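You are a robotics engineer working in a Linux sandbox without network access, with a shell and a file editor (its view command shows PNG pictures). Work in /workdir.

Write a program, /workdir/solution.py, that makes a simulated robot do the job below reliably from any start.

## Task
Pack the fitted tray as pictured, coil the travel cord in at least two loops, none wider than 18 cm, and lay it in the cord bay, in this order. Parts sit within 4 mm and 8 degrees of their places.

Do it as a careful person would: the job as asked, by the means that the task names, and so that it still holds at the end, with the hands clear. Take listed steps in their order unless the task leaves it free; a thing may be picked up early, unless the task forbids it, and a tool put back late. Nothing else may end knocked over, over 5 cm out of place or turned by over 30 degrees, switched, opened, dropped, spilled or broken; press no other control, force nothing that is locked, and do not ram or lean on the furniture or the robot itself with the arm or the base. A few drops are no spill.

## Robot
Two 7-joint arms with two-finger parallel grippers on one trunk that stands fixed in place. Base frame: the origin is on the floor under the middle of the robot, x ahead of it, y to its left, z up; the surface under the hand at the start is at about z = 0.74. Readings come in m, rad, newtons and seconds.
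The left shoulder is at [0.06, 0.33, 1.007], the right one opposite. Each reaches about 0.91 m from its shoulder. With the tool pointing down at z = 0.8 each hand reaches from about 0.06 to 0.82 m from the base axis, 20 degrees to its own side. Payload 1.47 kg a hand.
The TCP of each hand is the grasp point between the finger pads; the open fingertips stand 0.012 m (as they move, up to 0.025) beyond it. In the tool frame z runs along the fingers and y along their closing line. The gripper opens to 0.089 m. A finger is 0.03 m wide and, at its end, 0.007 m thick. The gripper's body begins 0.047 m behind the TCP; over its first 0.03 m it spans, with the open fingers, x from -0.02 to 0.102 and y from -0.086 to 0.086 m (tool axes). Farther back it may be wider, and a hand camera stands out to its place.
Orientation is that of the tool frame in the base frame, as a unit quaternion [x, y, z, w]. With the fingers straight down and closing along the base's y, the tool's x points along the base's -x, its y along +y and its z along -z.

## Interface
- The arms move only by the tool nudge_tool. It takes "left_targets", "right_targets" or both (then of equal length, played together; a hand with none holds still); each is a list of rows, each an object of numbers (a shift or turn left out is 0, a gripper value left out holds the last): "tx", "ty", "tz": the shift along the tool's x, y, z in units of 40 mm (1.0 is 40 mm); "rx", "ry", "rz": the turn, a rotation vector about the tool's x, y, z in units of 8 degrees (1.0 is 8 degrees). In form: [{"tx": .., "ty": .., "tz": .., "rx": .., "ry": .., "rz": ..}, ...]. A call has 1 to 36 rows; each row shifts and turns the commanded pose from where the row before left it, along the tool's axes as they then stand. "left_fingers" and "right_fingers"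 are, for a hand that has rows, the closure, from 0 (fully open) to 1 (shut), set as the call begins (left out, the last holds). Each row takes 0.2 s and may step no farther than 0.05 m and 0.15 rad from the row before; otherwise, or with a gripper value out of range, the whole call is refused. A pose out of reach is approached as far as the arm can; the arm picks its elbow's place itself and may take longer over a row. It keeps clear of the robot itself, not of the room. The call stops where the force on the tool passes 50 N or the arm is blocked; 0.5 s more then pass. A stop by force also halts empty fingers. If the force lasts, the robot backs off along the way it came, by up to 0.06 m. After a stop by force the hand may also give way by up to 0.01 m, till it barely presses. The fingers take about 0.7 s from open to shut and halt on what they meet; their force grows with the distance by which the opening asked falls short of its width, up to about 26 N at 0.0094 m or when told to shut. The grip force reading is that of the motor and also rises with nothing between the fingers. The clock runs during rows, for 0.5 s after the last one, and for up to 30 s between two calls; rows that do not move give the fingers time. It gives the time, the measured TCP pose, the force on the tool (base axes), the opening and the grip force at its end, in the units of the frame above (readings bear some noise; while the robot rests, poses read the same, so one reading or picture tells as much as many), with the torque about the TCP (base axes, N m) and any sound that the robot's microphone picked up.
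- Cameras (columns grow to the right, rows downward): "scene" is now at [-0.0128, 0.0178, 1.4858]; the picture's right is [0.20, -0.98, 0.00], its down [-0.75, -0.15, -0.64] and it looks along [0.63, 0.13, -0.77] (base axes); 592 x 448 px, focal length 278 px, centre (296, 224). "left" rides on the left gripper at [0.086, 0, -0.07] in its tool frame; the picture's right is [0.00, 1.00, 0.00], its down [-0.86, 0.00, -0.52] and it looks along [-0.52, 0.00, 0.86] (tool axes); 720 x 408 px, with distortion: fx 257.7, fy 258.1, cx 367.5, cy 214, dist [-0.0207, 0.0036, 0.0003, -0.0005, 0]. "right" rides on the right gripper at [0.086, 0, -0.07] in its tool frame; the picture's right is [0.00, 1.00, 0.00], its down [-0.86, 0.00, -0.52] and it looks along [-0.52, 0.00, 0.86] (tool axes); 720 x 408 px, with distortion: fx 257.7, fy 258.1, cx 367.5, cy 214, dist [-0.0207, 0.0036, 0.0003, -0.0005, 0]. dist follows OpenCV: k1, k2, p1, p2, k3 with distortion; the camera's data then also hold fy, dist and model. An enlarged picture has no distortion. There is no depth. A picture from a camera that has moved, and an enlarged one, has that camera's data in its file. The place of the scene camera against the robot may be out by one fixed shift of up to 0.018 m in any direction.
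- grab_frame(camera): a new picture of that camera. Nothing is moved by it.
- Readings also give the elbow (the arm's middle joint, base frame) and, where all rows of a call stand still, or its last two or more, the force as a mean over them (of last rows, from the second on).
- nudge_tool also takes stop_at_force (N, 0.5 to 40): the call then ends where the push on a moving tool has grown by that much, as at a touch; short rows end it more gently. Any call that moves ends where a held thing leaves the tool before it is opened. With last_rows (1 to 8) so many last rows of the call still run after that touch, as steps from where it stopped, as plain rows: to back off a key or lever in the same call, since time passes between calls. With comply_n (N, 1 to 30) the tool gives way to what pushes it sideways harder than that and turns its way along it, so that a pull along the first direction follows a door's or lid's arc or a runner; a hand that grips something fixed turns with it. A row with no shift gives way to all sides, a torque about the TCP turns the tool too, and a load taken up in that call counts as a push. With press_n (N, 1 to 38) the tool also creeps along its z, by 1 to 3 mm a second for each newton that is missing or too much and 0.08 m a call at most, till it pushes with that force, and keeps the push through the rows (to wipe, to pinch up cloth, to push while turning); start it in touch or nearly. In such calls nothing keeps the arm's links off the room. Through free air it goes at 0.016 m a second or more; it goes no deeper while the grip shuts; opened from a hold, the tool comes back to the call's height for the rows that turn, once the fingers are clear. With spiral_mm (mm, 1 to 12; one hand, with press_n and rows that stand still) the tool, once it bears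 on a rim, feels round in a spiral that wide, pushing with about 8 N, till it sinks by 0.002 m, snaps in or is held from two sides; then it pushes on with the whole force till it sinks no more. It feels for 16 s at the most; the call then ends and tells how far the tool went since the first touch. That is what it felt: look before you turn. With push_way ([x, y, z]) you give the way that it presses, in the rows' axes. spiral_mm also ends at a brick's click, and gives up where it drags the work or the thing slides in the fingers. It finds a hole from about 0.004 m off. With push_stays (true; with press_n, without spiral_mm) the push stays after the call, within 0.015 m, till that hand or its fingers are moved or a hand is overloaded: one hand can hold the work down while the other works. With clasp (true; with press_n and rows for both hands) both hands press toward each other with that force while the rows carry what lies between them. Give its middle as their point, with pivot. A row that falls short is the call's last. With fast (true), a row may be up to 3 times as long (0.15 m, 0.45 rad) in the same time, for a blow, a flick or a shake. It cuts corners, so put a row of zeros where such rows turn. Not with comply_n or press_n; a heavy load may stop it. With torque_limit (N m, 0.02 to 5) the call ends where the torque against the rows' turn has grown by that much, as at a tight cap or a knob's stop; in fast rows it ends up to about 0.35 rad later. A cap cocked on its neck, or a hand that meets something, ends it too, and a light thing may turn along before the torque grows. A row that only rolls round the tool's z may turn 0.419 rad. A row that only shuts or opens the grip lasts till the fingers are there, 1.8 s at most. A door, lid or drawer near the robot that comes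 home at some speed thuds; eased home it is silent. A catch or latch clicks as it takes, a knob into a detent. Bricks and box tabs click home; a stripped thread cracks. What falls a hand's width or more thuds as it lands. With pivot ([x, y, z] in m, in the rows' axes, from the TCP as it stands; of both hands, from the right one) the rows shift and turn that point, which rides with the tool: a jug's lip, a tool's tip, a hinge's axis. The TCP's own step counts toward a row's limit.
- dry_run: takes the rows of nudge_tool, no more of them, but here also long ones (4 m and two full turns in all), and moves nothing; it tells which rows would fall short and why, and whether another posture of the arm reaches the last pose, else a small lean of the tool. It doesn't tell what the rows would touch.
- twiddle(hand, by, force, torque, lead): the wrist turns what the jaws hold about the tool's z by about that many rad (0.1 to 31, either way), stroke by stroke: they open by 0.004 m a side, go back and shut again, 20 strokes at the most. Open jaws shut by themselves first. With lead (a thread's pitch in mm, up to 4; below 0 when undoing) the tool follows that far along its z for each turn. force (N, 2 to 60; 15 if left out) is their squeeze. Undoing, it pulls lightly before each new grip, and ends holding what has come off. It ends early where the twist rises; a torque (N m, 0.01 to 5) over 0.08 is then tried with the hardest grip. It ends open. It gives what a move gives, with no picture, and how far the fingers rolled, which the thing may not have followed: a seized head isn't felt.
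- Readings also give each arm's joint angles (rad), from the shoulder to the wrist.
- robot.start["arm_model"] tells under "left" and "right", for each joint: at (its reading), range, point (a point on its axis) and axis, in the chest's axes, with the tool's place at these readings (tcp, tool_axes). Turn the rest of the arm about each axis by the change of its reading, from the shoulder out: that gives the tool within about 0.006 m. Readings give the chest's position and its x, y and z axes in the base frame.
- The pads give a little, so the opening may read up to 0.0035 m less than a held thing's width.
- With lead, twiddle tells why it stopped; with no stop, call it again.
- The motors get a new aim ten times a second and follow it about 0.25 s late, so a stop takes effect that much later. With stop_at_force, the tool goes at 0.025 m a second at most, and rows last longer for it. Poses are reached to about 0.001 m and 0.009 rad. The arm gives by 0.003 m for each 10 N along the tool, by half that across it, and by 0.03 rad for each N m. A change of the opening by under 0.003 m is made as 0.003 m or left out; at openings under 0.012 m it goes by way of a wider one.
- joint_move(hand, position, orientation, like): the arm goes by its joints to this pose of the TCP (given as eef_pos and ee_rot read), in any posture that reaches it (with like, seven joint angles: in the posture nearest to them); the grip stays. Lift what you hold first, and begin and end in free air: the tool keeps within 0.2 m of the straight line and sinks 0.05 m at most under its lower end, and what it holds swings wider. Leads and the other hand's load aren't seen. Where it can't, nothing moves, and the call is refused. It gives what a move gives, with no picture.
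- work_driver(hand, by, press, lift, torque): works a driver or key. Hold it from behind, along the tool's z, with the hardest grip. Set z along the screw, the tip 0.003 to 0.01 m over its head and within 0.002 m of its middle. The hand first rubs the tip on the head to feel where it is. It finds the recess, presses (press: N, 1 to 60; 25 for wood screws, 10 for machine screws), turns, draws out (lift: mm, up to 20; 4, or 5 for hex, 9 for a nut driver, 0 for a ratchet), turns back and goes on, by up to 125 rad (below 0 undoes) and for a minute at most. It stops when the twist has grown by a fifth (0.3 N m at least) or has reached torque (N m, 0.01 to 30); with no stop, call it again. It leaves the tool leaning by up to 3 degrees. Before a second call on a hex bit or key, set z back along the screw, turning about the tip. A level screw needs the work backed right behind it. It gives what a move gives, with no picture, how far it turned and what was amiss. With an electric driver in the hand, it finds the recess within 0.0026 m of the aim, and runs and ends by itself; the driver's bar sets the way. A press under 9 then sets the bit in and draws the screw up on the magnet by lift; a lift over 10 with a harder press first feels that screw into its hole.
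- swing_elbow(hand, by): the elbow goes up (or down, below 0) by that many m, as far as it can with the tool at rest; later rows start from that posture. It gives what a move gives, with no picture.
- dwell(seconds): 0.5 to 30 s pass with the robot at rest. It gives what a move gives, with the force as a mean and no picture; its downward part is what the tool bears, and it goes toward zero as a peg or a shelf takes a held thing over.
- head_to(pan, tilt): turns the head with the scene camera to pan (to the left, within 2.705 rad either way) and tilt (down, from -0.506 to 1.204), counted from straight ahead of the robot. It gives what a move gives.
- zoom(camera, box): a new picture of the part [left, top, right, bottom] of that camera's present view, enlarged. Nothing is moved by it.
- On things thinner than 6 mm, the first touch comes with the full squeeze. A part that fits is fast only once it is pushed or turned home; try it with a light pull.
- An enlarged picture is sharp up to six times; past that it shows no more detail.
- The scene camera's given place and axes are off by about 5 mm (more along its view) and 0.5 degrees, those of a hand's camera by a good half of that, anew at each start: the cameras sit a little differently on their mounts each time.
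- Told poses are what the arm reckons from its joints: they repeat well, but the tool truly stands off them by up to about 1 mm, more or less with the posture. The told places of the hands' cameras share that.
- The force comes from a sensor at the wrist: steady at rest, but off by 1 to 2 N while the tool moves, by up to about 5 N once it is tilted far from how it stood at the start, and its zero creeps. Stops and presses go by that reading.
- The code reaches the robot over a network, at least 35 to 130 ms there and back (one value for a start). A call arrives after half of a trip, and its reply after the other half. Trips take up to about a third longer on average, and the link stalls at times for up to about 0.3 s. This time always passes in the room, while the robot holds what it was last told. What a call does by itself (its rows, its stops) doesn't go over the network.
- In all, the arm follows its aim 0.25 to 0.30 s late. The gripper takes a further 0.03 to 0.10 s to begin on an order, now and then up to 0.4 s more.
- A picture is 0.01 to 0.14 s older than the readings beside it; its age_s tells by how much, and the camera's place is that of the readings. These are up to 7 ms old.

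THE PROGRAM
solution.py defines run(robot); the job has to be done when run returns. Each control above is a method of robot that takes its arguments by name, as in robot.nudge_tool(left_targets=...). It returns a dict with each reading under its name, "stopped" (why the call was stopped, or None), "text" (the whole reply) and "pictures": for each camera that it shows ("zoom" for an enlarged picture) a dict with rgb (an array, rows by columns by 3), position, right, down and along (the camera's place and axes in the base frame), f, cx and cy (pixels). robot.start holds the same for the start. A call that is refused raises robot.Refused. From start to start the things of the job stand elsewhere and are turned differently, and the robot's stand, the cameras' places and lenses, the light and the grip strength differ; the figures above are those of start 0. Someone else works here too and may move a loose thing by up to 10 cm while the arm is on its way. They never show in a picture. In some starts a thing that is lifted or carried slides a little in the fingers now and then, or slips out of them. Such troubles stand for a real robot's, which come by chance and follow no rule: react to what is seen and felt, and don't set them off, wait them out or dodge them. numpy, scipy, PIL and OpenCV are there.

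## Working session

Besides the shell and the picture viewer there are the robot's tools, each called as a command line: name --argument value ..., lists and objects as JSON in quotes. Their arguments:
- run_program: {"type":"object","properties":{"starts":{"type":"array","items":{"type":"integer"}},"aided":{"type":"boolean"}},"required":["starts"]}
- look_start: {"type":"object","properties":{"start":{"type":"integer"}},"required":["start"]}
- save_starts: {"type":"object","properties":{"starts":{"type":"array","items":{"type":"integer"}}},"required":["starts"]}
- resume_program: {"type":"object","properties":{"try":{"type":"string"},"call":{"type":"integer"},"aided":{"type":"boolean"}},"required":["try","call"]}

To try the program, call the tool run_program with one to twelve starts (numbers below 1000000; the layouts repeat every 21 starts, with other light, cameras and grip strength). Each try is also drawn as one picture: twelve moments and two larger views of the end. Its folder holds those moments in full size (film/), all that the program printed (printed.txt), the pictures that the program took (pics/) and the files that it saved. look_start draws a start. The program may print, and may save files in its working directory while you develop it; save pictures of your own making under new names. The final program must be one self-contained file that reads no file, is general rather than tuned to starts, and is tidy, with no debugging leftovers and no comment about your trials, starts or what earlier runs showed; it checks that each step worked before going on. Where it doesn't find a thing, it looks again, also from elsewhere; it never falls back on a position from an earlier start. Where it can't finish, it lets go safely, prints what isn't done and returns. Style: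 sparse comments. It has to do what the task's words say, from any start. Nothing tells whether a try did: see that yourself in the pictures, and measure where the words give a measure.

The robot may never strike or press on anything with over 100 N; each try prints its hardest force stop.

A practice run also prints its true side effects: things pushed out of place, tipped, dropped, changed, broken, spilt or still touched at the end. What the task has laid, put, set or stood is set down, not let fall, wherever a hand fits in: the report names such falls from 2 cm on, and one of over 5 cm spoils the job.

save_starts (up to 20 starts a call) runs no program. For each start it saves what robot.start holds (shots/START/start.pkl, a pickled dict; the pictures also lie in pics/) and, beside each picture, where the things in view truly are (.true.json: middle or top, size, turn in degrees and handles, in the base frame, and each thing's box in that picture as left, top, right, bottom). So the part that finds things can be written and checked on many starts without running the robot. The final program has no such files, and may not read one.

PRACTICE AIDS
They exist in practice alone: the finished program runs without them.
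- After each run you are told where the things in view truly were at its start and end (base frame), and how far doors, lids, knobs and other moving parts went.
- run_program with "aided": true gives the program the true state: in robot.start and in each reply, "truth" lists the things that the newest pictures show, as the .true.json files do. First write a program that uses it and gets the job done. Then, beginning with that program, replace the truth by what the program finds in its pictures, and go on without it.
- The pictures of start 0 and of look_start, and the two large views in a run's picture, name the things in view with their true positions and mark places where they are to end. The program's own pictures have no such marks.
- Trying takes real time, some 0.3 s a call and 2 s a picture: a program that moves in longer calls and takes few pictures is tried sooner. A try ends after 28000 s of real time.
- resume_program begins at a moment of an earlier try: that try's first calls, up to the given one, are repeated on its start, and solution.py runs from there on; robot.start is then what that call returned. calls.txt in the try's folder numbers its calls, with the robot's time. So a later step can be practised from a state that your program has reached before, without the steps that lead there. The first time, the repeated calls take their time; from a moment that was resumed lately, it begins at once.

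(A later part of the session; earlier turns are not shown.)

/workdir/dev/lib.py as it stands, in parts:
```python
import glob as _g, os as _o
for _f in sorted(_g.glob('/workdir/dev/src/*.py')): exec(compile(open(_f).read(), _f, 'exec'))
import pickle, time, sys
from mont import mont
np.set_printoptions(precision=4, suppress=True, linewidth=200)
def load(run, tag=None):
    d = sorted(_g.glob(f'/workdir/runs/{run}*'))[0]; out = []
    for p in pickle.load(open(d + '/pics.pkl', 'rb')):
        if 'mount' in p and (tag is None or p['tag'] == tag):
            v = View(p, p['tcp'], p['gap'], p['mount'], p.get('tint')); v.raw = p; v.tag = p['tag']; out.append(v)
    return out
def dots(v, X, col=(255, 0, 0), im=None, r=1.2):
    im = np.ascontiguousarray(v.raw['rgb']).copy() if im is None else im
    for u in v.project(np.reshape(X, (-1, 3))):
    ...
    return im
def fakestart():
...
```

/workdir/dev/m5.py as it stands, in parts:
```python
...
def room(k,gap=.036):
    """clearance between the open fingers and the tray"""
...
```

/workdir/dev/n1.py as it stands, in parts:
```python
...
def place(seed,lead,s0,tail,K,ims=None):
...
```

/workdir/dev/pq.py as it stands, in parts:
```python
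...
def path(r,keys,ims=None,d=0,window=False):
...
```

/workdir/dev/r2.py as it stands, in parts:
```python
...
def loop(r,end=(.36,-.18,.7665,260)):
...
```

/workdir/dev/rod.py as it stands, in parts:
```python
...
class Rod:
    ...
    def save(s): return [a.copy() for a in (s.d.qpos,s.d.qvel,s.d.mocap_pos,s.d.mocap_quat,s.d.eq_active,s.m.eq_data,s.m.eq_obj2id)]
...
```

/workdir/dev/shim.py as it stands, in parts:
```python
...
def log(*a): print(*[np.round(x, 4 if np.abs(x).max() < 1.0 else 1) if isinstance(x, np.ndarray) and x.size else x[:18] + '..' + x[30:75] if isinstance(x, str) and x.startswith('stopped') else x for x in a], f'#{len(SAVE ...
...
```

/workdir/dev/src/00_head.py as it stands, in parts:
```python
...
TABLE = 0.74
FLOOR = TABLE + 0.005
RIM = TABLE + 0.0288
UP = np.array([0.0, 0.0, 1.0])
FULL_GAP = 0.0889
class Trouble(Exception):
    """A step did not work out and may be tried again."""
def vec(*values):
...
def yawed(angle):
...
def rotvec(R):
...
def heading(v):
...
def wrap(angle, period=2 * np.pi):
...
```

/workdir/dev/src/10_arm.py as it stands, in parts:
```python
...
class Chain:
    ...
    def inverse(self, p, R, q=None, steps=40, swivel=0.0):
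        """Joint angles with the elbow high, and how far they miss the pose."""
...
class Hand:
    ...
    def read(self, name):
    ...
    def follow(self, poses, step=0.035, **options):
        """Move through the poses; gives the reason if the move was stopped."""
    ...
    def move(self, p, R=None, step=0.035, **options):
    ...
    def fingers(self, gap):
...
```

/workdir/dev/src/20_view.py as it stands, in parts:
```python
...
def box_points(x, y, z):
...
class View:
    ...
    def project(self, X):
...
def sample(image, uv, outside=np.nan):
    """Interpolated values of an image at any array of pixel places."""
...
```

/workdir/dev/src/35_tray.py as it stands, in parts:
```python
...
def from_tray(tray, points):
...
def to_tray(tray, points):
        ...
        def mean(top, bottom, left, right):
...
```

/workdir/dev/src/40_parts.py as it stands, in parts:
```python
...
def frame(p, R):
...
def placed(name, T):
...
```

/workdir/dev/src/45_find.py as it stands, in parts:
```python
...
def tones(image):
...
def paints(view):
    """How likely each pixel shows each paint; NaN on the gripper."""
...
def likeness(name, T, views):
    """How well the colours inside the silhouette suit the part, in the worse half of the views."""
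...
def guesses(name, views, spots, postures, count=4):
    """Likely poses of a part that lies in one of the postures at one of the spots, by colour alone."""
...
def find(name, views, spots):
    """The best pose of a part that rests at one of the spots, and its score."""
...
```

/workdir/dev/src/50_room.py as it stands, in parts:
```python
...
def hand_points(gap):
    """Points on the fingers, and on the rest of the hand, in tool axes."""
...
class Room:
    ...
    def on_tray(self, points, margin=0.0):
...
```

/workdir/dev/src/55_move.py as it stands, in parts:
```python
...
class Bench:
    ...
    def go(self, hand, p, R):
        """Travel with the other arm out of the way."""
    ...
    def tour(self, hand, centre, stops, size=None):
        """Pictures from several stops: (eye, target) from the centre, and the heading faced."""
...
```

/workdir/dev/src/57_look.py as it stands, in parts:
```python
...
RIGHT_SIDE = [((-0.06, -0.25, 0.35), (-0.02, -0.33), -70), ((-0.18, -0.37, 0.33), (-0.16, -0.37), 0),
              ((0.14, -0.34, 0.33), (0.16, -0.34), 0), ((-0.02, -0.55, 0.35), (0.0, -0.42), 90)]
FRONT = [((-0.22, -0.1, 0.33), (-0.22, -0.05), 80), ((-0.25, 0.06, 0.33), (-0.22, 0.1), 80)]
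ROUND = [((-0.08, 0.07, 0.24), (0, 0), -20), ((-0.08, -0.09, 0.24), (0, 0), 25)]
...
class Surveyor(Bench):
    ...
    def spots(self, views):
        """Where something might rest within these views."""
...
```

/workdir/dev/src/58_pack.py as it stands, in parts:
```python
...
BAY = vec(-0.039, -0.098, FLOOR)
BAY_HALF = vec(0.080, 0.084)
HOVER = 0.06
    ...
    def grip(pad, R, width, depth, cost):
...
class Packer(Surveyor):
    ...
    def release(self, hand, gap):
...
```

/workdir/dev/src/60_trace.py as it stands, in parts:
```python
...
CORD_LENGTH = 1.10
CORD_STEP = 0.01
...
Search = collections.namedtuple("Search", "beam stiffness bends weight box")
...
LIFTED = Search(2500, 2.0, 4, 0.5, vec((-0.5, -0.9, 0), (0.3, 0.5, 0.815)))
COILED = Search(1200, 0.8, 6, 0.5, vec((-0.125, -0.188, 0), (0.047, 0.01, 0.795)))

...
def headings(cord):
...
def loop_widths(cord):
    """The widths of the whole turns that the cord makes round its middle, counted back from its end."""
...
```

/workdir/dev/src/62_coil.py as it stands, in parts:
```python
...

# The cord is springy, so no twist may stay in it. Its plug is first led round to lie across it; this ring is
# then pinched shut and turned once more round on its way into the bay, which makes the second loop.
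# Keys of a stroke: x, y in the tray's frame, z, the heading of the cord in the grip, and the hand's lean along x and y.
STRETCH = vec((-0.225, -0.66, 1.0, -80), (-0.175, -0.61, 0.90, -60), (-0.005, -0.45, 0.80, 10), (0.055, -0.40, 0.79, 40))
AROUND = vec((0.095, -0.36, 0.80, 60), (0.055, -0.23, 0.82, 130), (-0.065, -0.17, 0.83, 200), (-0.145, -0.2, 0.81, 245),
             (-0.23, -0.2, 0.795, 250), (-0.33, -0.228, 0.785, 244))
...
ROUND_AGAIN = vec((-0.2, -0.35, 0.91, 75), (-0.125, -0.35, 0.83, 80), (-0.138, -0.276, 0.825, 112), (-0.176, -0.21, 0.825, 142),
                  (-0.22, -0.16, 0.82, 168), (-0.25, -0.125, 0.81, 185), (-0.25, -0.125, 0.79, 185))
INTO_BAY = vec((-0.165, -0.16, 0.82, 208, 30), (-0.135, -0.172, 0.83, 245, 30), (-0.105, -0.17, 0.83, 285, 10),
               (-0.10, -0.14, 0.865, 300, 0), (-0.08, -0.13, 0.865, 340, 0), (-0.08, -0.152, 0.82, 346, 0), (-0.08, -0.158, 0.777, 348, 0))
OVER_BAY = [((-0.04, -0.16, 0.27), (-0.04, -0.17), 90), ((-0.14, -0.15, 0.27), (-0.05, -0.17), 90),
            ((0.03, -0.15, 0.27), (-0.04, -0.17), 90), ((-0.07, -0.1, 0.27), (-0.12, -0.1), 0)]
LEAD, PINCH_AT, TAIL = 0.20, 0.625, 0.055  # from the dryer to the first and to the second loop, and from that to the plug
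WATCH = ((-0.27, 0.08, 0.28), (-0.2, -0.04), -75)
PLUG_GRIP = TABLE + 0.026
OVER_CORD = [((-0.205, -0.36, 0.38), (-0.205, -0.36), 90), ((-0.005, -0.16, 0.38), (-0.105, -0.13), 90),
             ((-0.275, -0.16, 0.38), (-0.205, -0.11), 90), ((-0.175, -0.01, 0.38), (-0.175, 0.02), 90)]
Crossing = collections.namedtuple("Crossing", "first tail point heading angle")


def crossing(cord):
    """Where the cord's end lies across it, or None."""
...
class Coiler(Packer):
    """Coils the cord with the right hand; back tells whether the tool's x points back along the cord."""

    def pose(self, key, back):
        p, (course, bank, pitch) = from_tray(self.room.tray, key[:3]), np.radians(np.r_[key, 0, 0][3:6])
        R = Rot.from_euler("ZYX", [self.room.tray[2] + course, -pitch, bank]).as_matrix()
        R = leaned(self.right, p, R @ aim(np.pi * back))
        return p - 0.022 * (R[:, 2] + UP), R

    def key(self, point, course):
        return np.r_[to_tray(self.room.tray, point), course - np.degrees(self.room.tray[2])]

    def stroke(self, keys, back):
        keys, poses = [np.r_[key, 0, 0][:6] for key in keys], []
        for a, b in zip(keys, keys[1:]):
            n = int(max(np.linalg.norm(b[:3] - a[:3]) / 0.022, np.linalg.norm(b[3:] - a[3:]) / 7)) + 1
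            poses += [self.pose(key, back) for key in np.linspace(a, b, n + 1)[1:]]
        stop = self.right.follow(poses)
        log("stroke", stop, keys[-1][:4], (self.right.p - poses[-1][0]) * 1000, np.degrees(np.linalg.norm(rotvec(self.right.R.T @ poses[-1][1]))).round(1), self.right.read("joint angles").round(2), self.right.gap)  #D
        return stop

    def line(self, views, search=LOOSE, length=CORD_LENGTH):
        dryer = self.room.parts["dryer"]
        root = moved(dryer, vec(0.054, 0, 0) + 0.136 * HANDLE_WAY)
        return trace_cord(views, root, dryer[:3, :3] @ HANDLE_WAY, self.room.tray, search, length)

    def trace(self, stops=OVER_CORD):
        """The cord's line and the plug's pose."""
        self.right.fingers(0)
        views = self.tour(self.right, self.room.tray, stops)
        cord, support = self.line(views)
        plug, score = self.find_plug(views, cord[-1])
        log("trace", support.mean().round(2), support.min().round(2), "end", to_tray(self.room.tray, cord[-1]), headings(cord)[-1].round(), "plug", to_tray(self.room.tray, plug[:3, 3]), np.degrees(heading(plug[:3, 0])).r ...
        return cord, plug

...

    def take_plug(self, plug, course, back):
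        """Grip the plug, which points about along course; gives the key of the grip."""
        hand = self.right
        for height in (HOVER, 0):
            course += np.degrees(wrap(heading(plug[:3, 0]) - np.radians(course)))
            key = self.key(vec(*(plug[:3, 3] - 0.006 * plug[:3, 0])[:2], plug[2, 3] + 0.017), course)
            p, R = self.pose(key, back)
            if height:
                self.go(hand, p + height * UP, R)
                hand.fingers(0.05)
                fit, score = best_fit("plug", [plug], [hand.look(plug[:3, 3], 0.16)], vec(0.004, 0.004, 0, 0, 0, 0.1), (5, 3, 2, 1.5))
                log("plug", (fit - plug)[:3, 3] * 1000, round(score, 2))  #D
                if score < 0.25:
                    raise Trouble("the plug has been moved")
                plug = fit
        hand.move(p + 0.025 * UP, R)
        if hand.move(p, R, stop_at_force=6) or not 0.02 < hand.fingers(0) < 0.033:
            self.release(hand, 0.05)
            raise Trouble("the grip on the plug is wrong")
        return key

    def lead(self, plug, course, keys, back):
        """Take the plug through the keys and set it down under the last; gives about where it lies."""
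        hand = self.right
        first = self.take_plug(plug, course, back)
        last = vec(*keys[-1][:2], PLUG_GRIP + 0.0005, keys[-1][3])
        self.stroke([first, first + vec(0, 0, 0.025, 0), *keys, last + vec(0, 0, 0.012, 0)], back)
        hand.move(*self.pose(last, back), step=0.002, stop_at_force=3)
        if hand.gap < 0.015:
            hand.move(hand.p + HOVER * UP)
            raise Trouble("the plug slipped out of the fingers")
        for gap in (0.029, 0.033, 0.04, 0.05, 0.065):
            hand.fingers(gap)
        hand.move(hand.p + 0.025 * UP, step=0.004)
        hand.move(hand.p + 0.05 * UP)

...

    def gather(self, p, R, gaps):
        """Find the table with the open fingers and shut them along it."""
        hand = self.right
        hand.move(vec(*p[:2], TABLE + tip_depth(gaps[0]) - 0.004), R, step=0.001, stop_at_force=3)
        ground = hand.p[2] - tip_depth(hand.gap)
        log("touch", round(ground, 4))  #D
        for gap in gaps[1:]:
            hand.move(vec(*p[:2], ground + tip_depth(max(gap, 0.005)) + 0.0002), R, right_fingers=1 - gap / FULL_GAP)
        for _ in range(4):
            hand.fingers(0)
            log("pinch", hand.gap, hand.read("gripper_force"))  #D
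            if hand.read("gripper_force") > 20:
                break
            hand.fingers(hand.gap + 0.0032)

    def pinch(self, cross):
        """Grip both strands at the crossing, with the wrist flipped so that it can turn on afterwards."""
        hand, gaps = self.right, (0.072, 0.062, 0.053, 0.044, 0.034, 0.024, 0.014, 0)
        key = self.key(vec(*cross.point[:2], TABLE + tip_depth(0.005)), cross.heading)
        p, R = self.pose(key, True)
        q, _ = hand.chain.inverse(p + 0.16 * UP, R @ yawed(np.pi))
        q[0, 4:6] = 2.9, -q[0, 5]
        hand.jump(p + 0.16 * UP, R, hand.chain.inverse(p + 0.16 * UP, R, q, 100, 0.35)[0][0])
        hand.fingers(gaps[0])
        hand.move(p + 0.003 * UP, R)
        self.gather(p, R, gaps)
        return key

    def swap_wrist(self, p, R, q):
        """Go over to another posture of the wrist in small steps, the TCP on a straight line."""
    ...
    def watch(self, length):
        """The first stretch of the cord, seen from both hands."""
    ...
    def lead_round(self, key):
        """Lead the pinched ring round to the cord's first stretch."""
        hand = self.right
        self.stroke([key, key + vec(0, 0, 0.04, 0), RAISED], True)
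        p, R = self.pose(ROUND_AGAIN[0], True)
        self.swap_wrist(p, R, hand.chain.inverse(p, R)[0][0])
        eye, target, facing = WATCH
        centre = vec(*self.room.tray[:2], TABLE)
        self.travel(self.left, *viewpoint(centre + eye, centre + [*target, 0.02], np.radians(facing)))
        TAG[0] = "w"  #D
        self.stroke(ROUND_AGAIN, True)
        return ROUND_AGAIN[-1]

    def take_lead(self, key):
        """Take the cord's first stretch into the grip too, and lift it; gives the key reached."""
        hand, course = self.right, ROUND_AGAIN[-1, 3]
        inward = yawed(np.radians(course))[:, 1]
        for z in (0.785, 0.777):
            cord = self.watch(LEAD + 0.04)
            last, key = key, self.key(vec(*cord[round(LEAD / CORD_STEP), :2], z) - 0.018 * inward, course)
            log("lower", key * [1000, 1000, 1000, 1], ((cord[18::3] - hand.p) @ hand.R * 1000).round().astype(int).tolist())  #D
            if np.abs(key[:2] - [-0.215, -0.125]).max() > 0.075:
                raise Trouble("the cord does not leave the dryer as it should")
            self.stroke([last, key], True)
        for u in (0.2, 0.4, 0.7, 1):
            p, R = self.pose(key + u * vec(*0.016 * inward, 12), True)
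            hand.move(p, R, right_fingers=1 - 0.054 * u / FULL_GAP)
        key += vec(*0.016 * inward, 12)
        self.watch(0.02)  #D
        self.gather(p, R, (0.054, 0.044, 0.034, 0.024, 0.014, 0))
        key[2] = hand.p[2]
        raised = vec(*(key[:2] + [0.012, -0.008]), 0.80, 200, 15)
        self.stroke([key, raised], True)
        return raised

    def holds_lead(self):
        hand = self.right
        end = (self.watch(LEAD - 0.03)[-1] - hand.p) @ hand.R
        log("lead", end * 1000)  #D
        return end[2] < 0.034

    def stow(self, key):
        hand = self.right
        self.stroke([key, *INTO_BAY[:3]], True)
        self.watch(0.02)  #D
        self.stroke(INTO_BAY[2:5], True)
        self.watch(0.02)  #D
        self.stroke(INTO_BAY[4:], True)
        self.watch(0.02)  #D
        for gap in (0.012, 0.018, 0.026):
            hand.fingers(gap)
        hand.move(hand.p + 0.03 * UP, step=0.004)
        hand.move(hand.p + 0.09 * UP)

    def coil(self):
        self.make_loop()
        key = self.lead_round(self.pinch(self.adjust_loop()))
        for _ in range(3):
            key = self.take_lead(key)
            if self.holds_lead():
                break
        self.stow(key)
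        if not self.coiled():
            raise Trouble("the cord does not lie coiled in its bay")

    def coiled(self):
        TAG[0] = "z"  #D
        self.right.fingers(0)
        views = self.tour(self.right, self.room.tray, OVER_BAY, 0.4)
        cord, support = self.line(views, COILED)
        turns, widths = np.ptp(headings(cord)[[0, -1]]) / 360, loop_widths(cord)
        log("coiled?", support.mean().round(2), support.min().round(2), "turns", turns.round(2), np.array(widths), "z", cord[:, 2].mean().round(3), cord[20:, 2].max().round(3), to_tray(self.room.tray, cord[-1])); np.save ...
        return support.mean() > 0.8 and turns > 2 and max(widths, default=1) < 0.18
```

```bash
cd /workdir; cat > dev/t_s12.py <<'E'
from lib import *
class Rb: start=fakestart()
def bench(run):
    b=Coiler(Rb); r=b.room
    r.tray,r.parts,b.left.mount,b.left.tint,b.right.mount,b.right.tint,r.seen,r.walls=pickle.load(open(sorted(__import__('glob').glob(f'runs/{run}*'))[0]+'/room.pkl','rb')); return b
if __name__=='__main__':
    b=bench('051_start12'); V=load('051_start12'); vs=V[8:12]
    for v in V: v.place(b.right.mount); v.tint=b.right.tint
    sp=b.spots(vs); d=np.linalg.norm(sp[:,:2]-[.4576,-.3988],axis=1); print(len(sp),d.min())
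    for vs in (V[8:12],V[43:47],V[87:91]):
        T,s=find('adapter',vs,sp[d<.03]); print(T[:3,3],s,likeness('adapter',T,vs))
        print([g[:2,3].round(3).tolist() for g in guesses('adapter',vs,sp,[frame(0,yawed(y)) for y in np.arange(0,np.pi,np.pi/8)],12)])
    ims=[dots(v,np.concatenate(placed('adapter',T))[::7]) for v in V[8:12]]
    cv2.imwrite('/tmp/a.png',np.vstack([np.hstack(ims[:2]),np.hstack(ims[2:])])[...,::-1])
E
python3 dev/t_s12.py
```

```text
23209 0.002683281572999775
[ 0.4575 -0.3989  0.74  ] 0.4195255279541016 0.5244069
[[0.79, -0.525], [0.8, -0.1], [0.81, -0.08], [0.805, -0.105], [0.83, -0.07], [0.84, -0.065], [0.8, 0.065], [0.815, -0.555], [0.8, 0.075], [0.8, 0.1], [0.805, 0.1], [0.59, -0.66]]
[ 0.4562 -0.3975  0.74  ] 0.1626509314850916 0.42831412
[[0.8, -0.105], [0.79, -0.525], [0.805, -0.1], [0.81, -0.08], [0.815, -0.075], [0.84, -0.065], [0.8, 0.06], [0.84, -0.065], [0.81, -0.55], [0.805, 0.065], [0.8, 0.1], [0.8, 0.09]]
[ 0.4576 -0.3988  0.74  ] 0.5720036225917535 0.71811324
[[0.8, -0.1], [0.8, -0.1], [0.79, -0.525], [0.815, -0.075], [0.46, -0.395], [0.455, -0.395], [0.84, -0.065], [0.815, -0.075], [0.8, 0.06], [0.84, -0.065], [0.8, 0.075], [0.81, 0.105]]
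```

View /tmp/a.png

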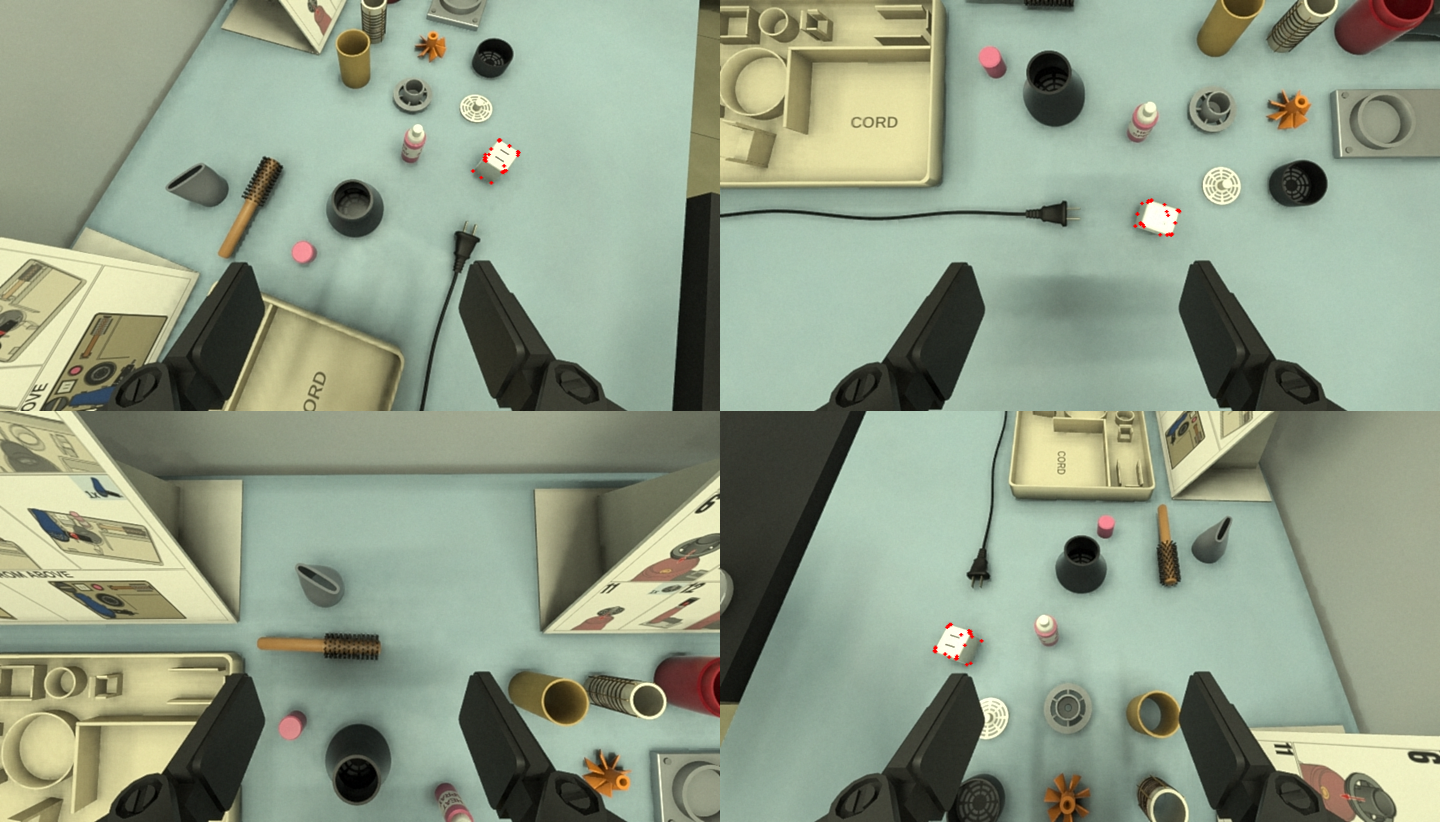

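```bash
cd /workdir; cat > /tmp/t.py <<'E'
import sys; sys.path.insert(0,'dev')
from t_s12 import *
b=bench('051_start12'); V=load('051_start12')
for v in V[8:12]+V[43:47]+V[87:91]:
    v.place(b.right.mount); v.tint=b.right.tint
    u=v.project(vec(.4576,-.3988,.78)+box_points((-.012,.012),(-.012,.012),[0])); 
    if np.isfinite(sample(v.rgb,u)).all(): print(sample(v.rgb,u).mean(0).round(), (tones(sample(v.rgb,u))-v.tint).mean(0).round(2), {k:round(float(sample(p,u).mean()),2) for k,p in paints(v).items() if sample(p,u).mean()>.03}, 'tray',sample(v.rgb,v.project(from_tray(b.room.tray,vec(-.05,-.05,.745))[None])).round())
print(b.right.tint)
E
python3 /tmp/t.py
```

```text
[238. 242. 214.] [ 0.29  0.12 -0.02] {'grey': 0.08, 'white': 0.86} tray [[nan nan nan]]
[233. 237. 214.] [ 0.27  0.12 -0.  ] {'grey': 0.11, 'white': 0.54, 'pink': 0.2} tray [[226. 219. 162.]]
[238. 242. 220.] [0.3  0.12 0.  ] {'table': 0.05, 'grey': 0.14, 'white': 0.54, 'pink': 0.16} tray [[234. 227. 168.]]
[226. 231. 197.] [ 0.23  0.11 -0.06] {'white': 0.97} tray [[nan nan nan]]
[238. 242. 226.] [0.31 0.12 0.03] {'grey': 0.14, 'white': 0.34, 'pink': 0.35} tray [[237. 232. 171.]]
[239. 243. 223.] [0.3  0.12 0.01] {'table': 0.06, 'grey': 0.15, 'white': 0.42, 'pink': 0.24} tray [[234. 228. 169.]]
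[236. 241. 210.] [ 0.28  0.12 -0.04] {'grey': 0.04, 'white': 0.94} tray [[nan nan nan]]
[233. 236. 212.] [ 0.27  0.12 -0.01] {'grey': 0.1, 'white': 0.67, 'pink': 0.13} tray [[225. 219. 162.]]
[230. 235. 203.] [ 0.25  0.11 -0.05] {'table': 0.05, 'grey': 0.08, 'white': 0.85} tray [[217. 212. 156.]]
[ 5.177  -0.135  -0.0965]
```

```bash
cd /workdir; grep -h -E "^trace" runs/051_start*/log.txt runs/048*/log.txt | cut -c1-170; grep -h "^stroke" runs/0[45]*/log.txt | grep -v "stroke None" | cut -c1-150; grep -h "^plug" runs/051_start{15,16,19,22,24}/log.txt | awk '{print $(NF-1)}' | tr '\n' ' '
```

```text
trace 0.54 0.22 end [-0.2516  0.1764  0.7414] 14.0 plug [-0.3113  0.1346  0.749 ] 85.0 0.03 #144
trace 0.64 0.43 end [-0.2016 -0.3344  0.9365] -33.0 plug [-0.1511 -0.3417  0.749 ] 174.0 0.08 #82
trace 0.61 0.39 end [-0.1831 -0.3125  0.7429] -34.0 plug [-0.1218 -0.35    0.749 ] -31.0 0.26 #82
trace 0.62 0.5 end [-0.3143 -0.1957  0.7461] 240.0 plug [-0.334  -0.2296  0.749 ] -122.0 0.58 [0.6289] [0.0519] [ 0.3505 -0.0536  0.7445] [-118.2] [86.6] #90
trace 0.69 0.53 end [-0.1548 -0.3308  0.7408] -34.0 plug [-0.1197 -0.3508  0.749 ] -30.0 0.41 #87
trace 0.69 0.54 end [-0.3126 -0.196   0.7472] 239.0 plug [-0.332  -0.2296  0.749 ] -120.0 0.66 [0.6269] [0.0559] [ 0.3533 -0.1007  0.7445] [-118.5] [86.7] #95
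trace 0.61 0.4 end [-0.2099 -0.3285  0.9372] -28.0 plug [-0.1739 -0.3255  0.749 ] -43.0 0.05 #87
trace 0.61 0.34 end [-0.3302  0.1164  0.8957] 126.0 plug [-0.3418  0.082   0.749 ] -127.0 0.03 [0.4672] [0.014] [0.3019 0.1663 0.8235] [-172.3] [122.8] #92
trace 0.59 0.31 end [-0.186  -0.3255  0.7426] -27.0 plug [-0.1351 -0.3482  0.749 ] -24.0 0.28 #102
trace 0.63 0.52 end [-0.3098 -0.1967  0.7482] 236.0 plug [-0.33   -0.2314  0.749 ] -121.0 0.6 [0.6328] [0.0539] [ 0.4055 -0.104   0.7445] [-117.1] [86.7] #110
trace 0.63 0.42 end [-0.2069 -0.3281  0.9494] -34.0 plug [-0.167  -0.3256  0.749 ] -42.0 0.04 #92
trace 0.67 0.4 end [-0.1694 -0.3154  0.7407] -33.0 plug [-0.1152 -0.3476  0.749 ] -30.0 0.43 #82
trace 0.69 0.55 end [-0.3131 -0.1972  0.7471] 241.0 plug [-0.332  -0.2318  0.749 ] -119.0 0.73 [0.6289] [0.0559] [ 0.3482 -0.0558  0.7444] [-119.4] [82.6] #90
trace 0.64 0.32 end [-0.2608  0.0934  0.8947] 141.0 plug [-0.3184  0.0964  0.749 ] -100.0 0.05 #82
trace 0.53 0.25 end [-0.1713 -0.3314  0.7425] -23.0 plug [-0.1409 -0.3462  0.749 ] -25.0 0.32 #92
trace 0.56 0.4 end [-0.3115 -0.1949  0.7471] 235.0 plug [-0.3326 -0.2308  0.749 ] -122.0 0.72 [0.6328] [0.0499] [ 0.4049 -0.1082  0.7444] [-116.2] [84.] #100
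trace 0.66 0.5 end [-0.2 -0.2  1. ] -11.0 plug [-0.2486 -0.27    0.749 ] 144.0 0.05 #96
trace 0.71 0.55 end [-0.1697 -0.3337  0.7428] -24.0 plug [-0.1368 -0.3493  0.749 ] -25.0 0.39 #101
trace 0.71 0.56 end [-0.3154 -0.1981  0.746 ] 239.0 plug [-0.3333 -0.2315  0.749 ] -119.0 0.72 [0.6269] [0.0559] [ 0.4002 -0.1026  0.7442] [-118.4] [86.7] #109
trace 0.69 0.53 end [-0.1584 -0.327   0.7405] -28.0 plug [-0.1219 -0.3481  0.749 ] -29.0 0.39 #92
trace 0.68 0.55 end [-0.3141 -0.2011  0.7439] 235.0 plug [-0.3336 -0.2348  0.749 ] -122.0 0.73 [0.6388] [0.0519] [ 0.3512 -0.1128  0.7461] [-119.4] [83.6] #100
trace 0.68 0.54 end [-0.3131 -0.1741  0.746 ] 230.0 plug [-0.3379 -0.2026  0.749 ] -132.0 0.74 [0.6169] [0.0399] [ 0.3446 -0.0926  0.7433] [-120.5] [81.4] #105
0.74 0.48 0.88 0.75 0.52 0.89 0.74 0.52 0.87 0.8 0.47 0.9 0.76 0.46 0.9 
```

```bash
cd /workdir; cp -r dev/src dev/src_0850 && python3 - <<'E'
import re
f='dev/src/62_coil.py'; s=open(f).read()
def rep(a,b,cnt=1):
    global s
    assert s.count(a)>=1,a
    s=s.replace(a,b,cnt)
def between(a,b,new):
    global s
    i=s.index(a); j=s.index(b,i) if b else len(s)
    s=s[:i]+new+s[j:]
between("# The cord is springy","STRETCH =",'''# The cord is springy, so no twist may stay in it. Its plug is first led round to lie across it; this ring is pinched
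# shut and turned once more round, which makes the second loop. Both loops are then carried into the bay together.
# Keys of a stroke: x, y in the tray's frame, z, then the heading, bank and pitch of the cord in the grip.
''')
between("INTO_BAY =","OVER_BAY =",'''INTO_BAY = vec((-0.205, -0.09, 0.84, 205, 15, 15), (-0.18, -0.10, 0.888, 215, 10, 28), (-0.15, -0.11, 0.911, 240, 10, 32),
               (-0.125, -0.115, 0.916, 280, 10, 38), (-0.09, -0.115, 0.912, 320, 5, 38), (-0.075, -0.115, 0.90, 337, 5, 30),
               (-0.072, -0.122, 0.86, 337, 5, 18), (-0.073, -0.15, 0.815, 338, 0, 8), (-0.074, -0.159, 0.777, 339, 0, 0))
''')
rep("LEAD, PINCH_AT, TAIL = 0.20, 0.625, 0.055","LEAD, PINCH_AT, TAIL = 0.19, 0.627, 0.053")
rep("PLUG_GRIP = TABLE + 0.026\n","""PLUG_GRIP = TABLE + 0.026
STACKED = 0.0053  # the opening at which the strands lie one above the other, so that each is clamped
WORKING = ((0.014, 0.2), (0.02, -0.2), (0.014, 0), (0.026, 0.3), (0.02, -0.3), (0.032, 0))  # openings and turns that settle them
WRIST_PLAY = 160
""")
rep('''back along the cord."""

''','''back along the cord."""

    wound = None  # the plug's heading with all the turns that it has been given

''')
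between("    def stroke(self","    def line(",'''    def stroke(self, keys, back=True, wound=360):
        """Carry the cord through the keys; the plug is wound by so much more than the cord in the grip."""
        hand, keys, poses = self.right, [np.r_[key, 0, 0][:6] for key in keys], []
        for a, b in zip(keys, keys[1:]):
            n = int(max(np.linalg.norm(b[:3] - a[:3]) / 0.022, np.linalg.norm(b[3:] - a[3:]) / 7)) + 1
            poses += [(self.pose(key, back), key[3]) for key in np.linspace(a, b, n + 1)[1:]]
        stop = hand.follow([pose for pose, _ in poses])
        log("stroke", stop, keys[-1][:4], (hand.p - poses[-1][0][0]) * 1000, np.degrees(np.linalg.norm(rotvec(hand.R.T @ poses[-1][0][1]))).round(1), hand.read("joint angles").round(2), hand.gap)  #D
        self.wound = wound + min(poses, key=lambda entry: np.linalg.norm(entry[0][0] - hand.p))[1]
        if hand.gap < 0.0025:
            raise Trouble("the cord slipped out of the fingers")
        if stop:
            raise Trouble(f"the hand with the cord was {stop}")

''')
between("    def trace(self","    def take_plug(",'''    def trace(self):
        """The cord's line, the plug's pose and its heading."""
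        self.right.fingers(0)
        views = self.tour(self.right, self.room.tray, OVER_CORD)
        cord, support = self.line(views)
        plug = self.find_plug(cord[-1], views)
        self.wound = headings(cord)[-1] if self.wound is None else self.wound
        log("trace", support.mean().round(2), support.min().round(2), "end", to_tray(self.room.tray, cord[-1]), headings(cord)[-1].round(), self.course(plug).round(), *[np.array([x]).ravel() for x in crossing(cord) or ()]); np.save(f"trace_{TAG[0]}.npy", cord)  #D
        return cord, plug

    def find_plug(self, near, views=None):
        """Look for the plug near a point, then from closer by, then all over the table."""
        spots = near * [1, 1, 0] + box_points(*[np.arange(-0.06, 0.06, 0.004)] * 2, [TABLE])
        spots[self.room.on_tray(spots), 2] = FLOOR
        plug, score = find("plug", views, spots) if views else (None, 0)
        if score < 0.35:
            plug, score = find("plug", self.tour(self.right, near, ROUND, 0.25), spots)
        for stops in (OVER_CORD, RIGHT_SIDE, FRONT):
            if score < 0.3:
                log("plug not found", round(score, 2))  #D
                views = self.tour(self.right, self.room.tray, stops)
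                near = find("plug", views, self.spots(views))[0][:3, 3]
                spots = near * [1, 1, 0] + box_points(*[np.arange(-0.02, 0.02, 0.004)] * 2, [near[2] - 0.009])
                plug, score = find("plug", self.tour(self.right, near, ROUND, 0.25), spots)
        log("plug at", to_tray(self.room.tray, plug[:3, 3]), np.degrees(heading(plug[:3, 0])).round(), round(score, 2))  #D
        if score < 0.3:
            raise Trouble("the plug is nowhere to be seen")
        return plug

    def course(self, plug):
        return self.wound + np.degrees(wrap(heading(plug[:3, 0]) - np.radians(self.wound)))

''')
rep('''    def take_plug(self, plug, course, back):
        """Grip the plug, which points about along course; gives the key of the grip."""
        hand = self.right
        for height in (HOVER, 0):
            course += np.degrees(wrap(heading(plug[:3, 0]) - np.radians(course)))
            key = self.key(vec(*(plug[:3, 3] - 0.006 * plug[:3, 0])[:2], plug[2, 3] + 0.017), course)''','''    def take_plug(self, plug, back):
        """Grip the plug; gives the key of the grip."""
        hand, gap = self.right, 0.038 if self.room.on_tray(plug[:3, 3]) else 0.05
        for height in (HOVER, 0):
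            key = self.key(vec(*(plug[:3, 3] - 0.006 * plug[:3, 0])[:2], plug[2, 3] + 0.017), self.course(plug))''')
rep("                hand.fingers(0.05)\n","                hand.fingers(gap)\n")
rep('''        if hand.move(p, R, stop_at_force=6) or not 0.02 < hand.fingers(0) < 0.033:
            self.release(hand, 0.05)''','''        hand.move(p, R, stop_at_force=6)
        if hand.p[2] > p[2] + 0.007 or not 0.015 < hand.fingers(0) < 0.036:
            self.release(hand, gap)''')
between("    def lead(self","    def gather(",'''    def lead(self, plug, keys, back):
        """Take the plug through the keys and set it down under the last."""
        hand = self.right
        first = self.take_plug(plug, back)
        last = vec(*keys[-1][:2], PLUG_GRIP + 0.0005, keys[-1][3])
        self.stroke([first, first + vec(0, 0, 0.025, 0), *keys, last + vec(0, 0, 0.012, 0)], back, 0)
        if hand.gap < 0.012:
            raise Trouble("the plug slid through the fingers")
        hand.move(*self.pose(last, back), step=0.002, stop_at_force=3)
        for gap in (0.029, 0.033, 0.04, 0.05, 0.065):
            hand.fingers(gap)
        hand.move(hand.p + 0.025 * UP, step=0.004)
        hand.move(hand.p + 0.05 * UP)
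        hand.fingers(0)

    def straight_course(self, point):
        """The heading of the cord at which the wrist is in the middle of its range."""
        return np.degrees(heading(point - self.right.chain.shoulder)) + 9

    def unwind(self):
        """Turn the plug back, grip by grip, till the cord has no loops; gives the plug's pose."""
        for i in range(5):
            TAG[0] = f"a{i}"  #D
            _, plug = self.trace()
            course = self.course(plug)
            turned = course - self.straight_course(plug[:3, 3])
            if abs(turned) < WRIST_PLAY:
                return plug
            way, half_turns = np.sign(turned), np.ceil((abs(turned) - WRIST_PLAY) / 180)
            spot = vec(-0.2, -0.42, 0.82)
            end = way * max(way * self.straight_course(from_tray(self.room.tray, spot)) + 180 * half_turns - WRIST_PLAY, 0)
            log("unwind", course, half_turns, end)  #D
            above = self.key(vec(*plug[:2, 3], 0.92), course)
            self.lead(plug, [above, vec(-0.22, -0.55, 0.97, (course + 3 * end) / 4), vec(*spot, end)], half_turns % 2)
        raise Trouble("the cord stays twisted")

    def make_loop(self):
        """Lay the cord's end across it; gives the crossing."""
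        self.lead(self.unwind(), STRETCH, False)
        TAG[0] = "b"  #D
        self.lead(self.find_plug(from_tray(self.room.tray, STRETCH[-1, :3])), AROUND, True)
        for i in range(4):
            TAG[0] = f"c{i}"  #D
            cord, plug = self.trace()
            cross = crossing(cord)
            if cross and abs(cross.first - PINCH_AT) < 0.015 and abs(cross.tail - TAIL) < 0.012:
                return cross
            if np.linalg.norm(cord[-1] - plug[:3, 3]) > 0.08 or headings(cord)[-1] < 150:
                break
            shift = (cord[round(PINCH_AT / CORD_STEP)] - cord[round((CORD_LENGTH - TAIL) / CORD_STEP)]) * [1, 1, 0]
            log("shift", shift)  #D
            self.lead(plug, [self.key(plug[:3, 3] - 0.006 * plug[:3, 0] + shift + 0.035 * UP, self.course(plug))], True)
        raise Trouble("the cord does not stay in a loop")

''')
between("        for _ in range(4):\n            hand.fingers(0)\n            log(\"pinch\"","    def pinch(",'''        p, working = hand.p, itertools.cycle(WORKING)
        for _ in range(12):
            if hand.fingers(0) < 0.0025:
                raise Trouble("the fingers missed the cord")
            log("pinch", hand.gap, hand.read("gripper_force"))  #D
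            if hand.gap < STACKED and hand.read("gripper_force") > 20:
                return
            gap, twist = (hand.gap + 0.0032, 0) if hand.gap < STACKED + 0.0005 else next(working)
            log("work", gap, twist)  #D
            hand.move(p, yawed(twist) @ R, right_fingers=1 - gap / FULL_GAP)
        hand.fingers(0)

''')
s=s.replace("RAISED], True)","RAISED])").replace("self.stroke(ROUND_AGAIN, True)","self.stroke(ROUND_AGAIN)").replace("self.stroke([last, key], True)","self.stroke([last, key])").replace("self.stroke([key, raised], True)","self.stroke([key, raised])")
between("    def holds_lead(",None,'''    def holds_lead(self):
        hand = self.right
        end = (self.watch(LEAD - 0.03)[-1] - hand.p) @ hand.R
        log("lead", end * 1000, hand.gap)  #D
        return end[2] < 0.034 or hand.gap < STACKED

    def open_and_rise(self, gaps):
        hand = self.right
        for gap in gaps:
            hand.fingers(gap)
        hand.move(hand.p + 0.03 * UP, step=0.004)
        hand.move(hand.p + 0.09 * UP)

    def stow(self, key):
        self.stroke([key, *INTO_BAY[:3]])
        self.watch(0.02)  #D
        self.stroke(INTO_BAY[2:7])
        self.watch(0.02)  #D
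        self.stroke(INTO_BAY[6:])
        self.watch(0.02)  #D
        self.open_and_rise((0.012, 0.018, 0.026))

    def inspect_coil(self):
        """The cord's line if it lies in two narrow loops in and about the bay, else None."""
        self.right.fingers(0)
        cord, support = self.line(self.tour(self.right, self.room.tray, OVER_BAY, 0.4), COILED)
        turns, widths = np.ptp(headings(cord)[[0, -1]]) / 360, loop_widths(cord)
        log("coiled?", support.mean().round(2), support.min().round(2), "turns", turns.round(2), np.array(widths), "z", cord[:, 2].mean().round(3), cord[20:, 2].max().round(3), to_tray(self.room.tray, cord[-1]), "out", self.overhang(cord).max().round(4), self.overhang(cord).argmax()); np.save(f"trace_{TAG[0]}.npy", cord)  #D
        return cord if support.mean() > 0.75 and turns > 1.9 else None

    def overhang(self, cord):
        """How far each point of the cord stands out of the bay, which is open toward the dryer's handle."""
        at = to_tray(self.room.tray, cord)[:, :2]
        out = np.abs(at - BAY[:2]) - BAY_HALF
        out[(at[:, 0] < -0.06) & (at[:, 1] > BAY[1]), 1] = 0
        return out.max(1)

    def tuck(self, cord, i):
        """Take a strand that rides on the bay's wall inward and down."""
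        hand, course = self.right, headings(cord)[i]
        course = self.straight_course(cord[i]) + wrap(course - self.straight_course(cord[i]), 180)
        key = self.key(vec(*cord[i, :2], RIM), course)
        p, R = self.pose(key, False)
        key[2] += RIM + 0.001 - (p + hand_points(0.01)[0] @ R.T)[:, 2].min()
        p, R = self.pose(key, False)
        self.go(hand, p + HOVER * UP, R)
        hand.fingers(0.026)
        hand.move(p + 0.015 * UP, R)
        hand.move(p, R, stop_at_force=4)
        hand.fingers(0)
        log("tuck", i, key, (hand.p - p) * 1000, hand.gap)  #D
        key[:2] = BAY[:2] + np.clip(key[:2] - BAY[:2], 0.016 - BAY_HALF, BAY_HALF - 0.016)
        hand.follow([(hand.p + 0.004 * UP, R), self.pose(key + vec(0, 0, 0.004, 0), False)], step=0.006)
        hand.move(hand.p - (RIM - FLOOR - 0.004) * UP, step=0.002, stop_at_force=3)
        self.open_and_rise((0.013,))

    def tidy_coil(self):
        """Check the coil and tuck in what stands out; tells whether all of it lies in the bay."""
        for tucks in range(4):
            TAG[0] = f"z{tucks}"  #D
            cord = self.inspect_coil()
            if cord is None:
                raise Trouble("the cord does not lie coiled in its bay")
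            out = self.overhang(cord)
            if out.max() < 0.0035 or tucks == 3:
                break
            self.tuck(cord, out.argmax())
        if out.max() > 0.025 or max(loop_widths(cord), default=1) > 0.18:
            raise Trouble("a loop stands out of the bay")
        return out.max() < 0.0035

    def drop_cord(self):
        """Set down what the right hand may still hold, and bring its wrist back to the usual posture."""
        hand = self.right
        if 0.0025 < hand.gap < 0.036 and hand.read("gripper_force") > 3:
            hand.move(vec(*hand.p[:2], PLUG_GRIP), step=0.005, stop_at_force=3)
            self.open_and_rise((hand.gap + 0.008, hand.gap + 0.02))
        if abs(hand.read("joint angles")[4]) > 1.5:
            p, R = self.pose(ROUND_AGAIN[0], True)
            hand.move(vec(*hand.p[:2], p[2]))
            self.swap_wrist(p, R, hand.chain.inverse(p, R)[0][0])

    def coil(self):
        for _ in range(5):
            try:
                key = self.lead_round(self.pinch(self.make_loop()))
                for _ in range(3):
                    key = self.take_lead(key)
                    if self.holds_lead():
                        break
                self.stow(key)
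                if not self.tidy_coil():
                    print("a strand of the coil still leans on the bay's wall")
                return
            except Trouble as trouble:
                print(trouble)
                log("TROUBLE", trouble, NCALL[0])  #D
                self.drop_cord()
        raise Trouble("the cord is not coiled in its bay")
''')
rep('''        """The cord's line, the plug's pose and its heading."""''','''        """The cord's line and the plug's pose."""''')
open(f,'w').write(s)
f='dev/src/60_trace.py'; s=open(f).read()
rep("COILED = Search(1200, 0.8, 6, 0.5, vec((-0.125, -0.188, 0), (0.047, 0.01, 0.795)))","COILED = Search(1200, 0.8, 6, 0.5, vec((-0.16, -0.22, 0), (0.065, 0.01, 0.795)))")
open(f,'w').write(s)
E
cat dev/t_z.py; cat > dev/t_z2.py <<'E'
from t_s12 import *
ims=[]
for run in sys.argv[1].split(','):
    tag=sys.argv[2] if len(sys.argv)>2 else 'z'
    b=bench(run); V=load(run,tag)[-4:]
    if not V: continue
    t0=time.time(); cord,sup=b.line(V,COILED); o=b.overhang(cord)
    print(run,sup.mean().round(2),sup.min().round(2),'turns',(np.ptp(headings(cord)[[0,-1]])/360).round(2),np.array(loop_widths(cord)),'out',o.max().round(4),o.argmax(),'z',cord[o.argmax(),2].round(3),round(time.time()-t0,1))
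    v=V[0]; im=dots(v,cord,r=1.3); im=dots(v,cord[o>.0035],(0,255,255),im,2.5) if (o>.0035).any() else im
    u=v.project(from_tray(b.room.tray,BAY)).astype(int); h=im.shape[0]//2; x0=max(0,min(u[0]-h,im.shape[1]-2*h)); ims.append(cv2.resize(im[:,x0:x0+2*h],(330,330),interpolation=cv2.INTER_AREA))
c=min(4,len(ims))
while len(ims)%c: ims.append(ims[0]*0)
cv2.imwrite('/tmp/a.png',np.vstack([np.hstack(ims[i:i+c]) for i in range(0,len(ims),c)])[...,::-1])
E
python3 dev/t_z2.py 054,053,052,051_start16,051_start22,051_start19
```

```text
import lib,os
from t_lead import *
ims=[]
for run in sys.argv[1].split(','):
    tray,parts=ctx(run); vs=load(run,'z'); vs=vs[-4:]; f=sorted(glob.glob(f'/workdir/runs/{run}*'))[0]+'/trace_z.npy'
    c=np.load(f) if os.path.exists(f) else tr(vs,tray,parts,COILED)[0]; P=to_tray(tray,c); S=1500; box=(-.16,.08,-.22,.02); x0,x1,y0,y1=box
    X,Y=np.meshgrid(np.arange(x1,x0,-1/S),np.arange(y1,y0,-1/S),indexing='ij'); v=vs[0]
    im=sample(np.asarray(v.raw['rgb'],np.float32),v.project(from_tray(tray,np.stack([X,Y,0*X+.765],-1))),0); im=(255*(im/255)**.6).astype(np.uint8)
    for i,p in enumerate(P):
        u=(int((y1-p[1])*S),int((x1-p[0])*S)); z=p[2]; cv2.circle(im,u,3,(0,0,255) if z<.757 else (0,200,0) if z<.767 else (255,200,0) if z<.777 else (255,0,0),-1)
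    cv2.putText(im,f'{run[-7:]} z{c[:,2].mean():.3f}',(4,14),0,.5,(0,0,0),1); ims.append(im)
    if len(sys.argv)>2: print(run,(c[::5,2]*1000-745).round().astype(int).tolist())
n=min(5,len(ims))
while len(ims)%n: ims.append(ims[0]*0)
cv2.imwrite('/tmp/a.png',np.vstack([np.hstack(ims[i:i+n]) for i in range(0,len(ims),n)])[...,::-1])
054 0.88 0.45 turns 2.23 [0.1536 0.152 ] out 0.0158 13 z 0.773 9.7
053 0.91 0.54 turns 2.26 [0.154  0.1445] out 0.0113 13 z 0.773 9.0
052 0.76 0.24 turns 0.29 [] out 0.0287 41 z 0.811 9.0
051_start16 0.89 0.45 turns 2.19 [0.1589 0.1623] out 0.0015 81 z 0.76 8.2
051_start22 0.9 0.52 turns 2.38 [0.1578 0.1558] out 0.0005 57 z 0.771 9.1
051_start19 0.78 0.15 turns 1.92 [0.1864 0.204 ] out 0.0381 26 z 0.793 8.5
```

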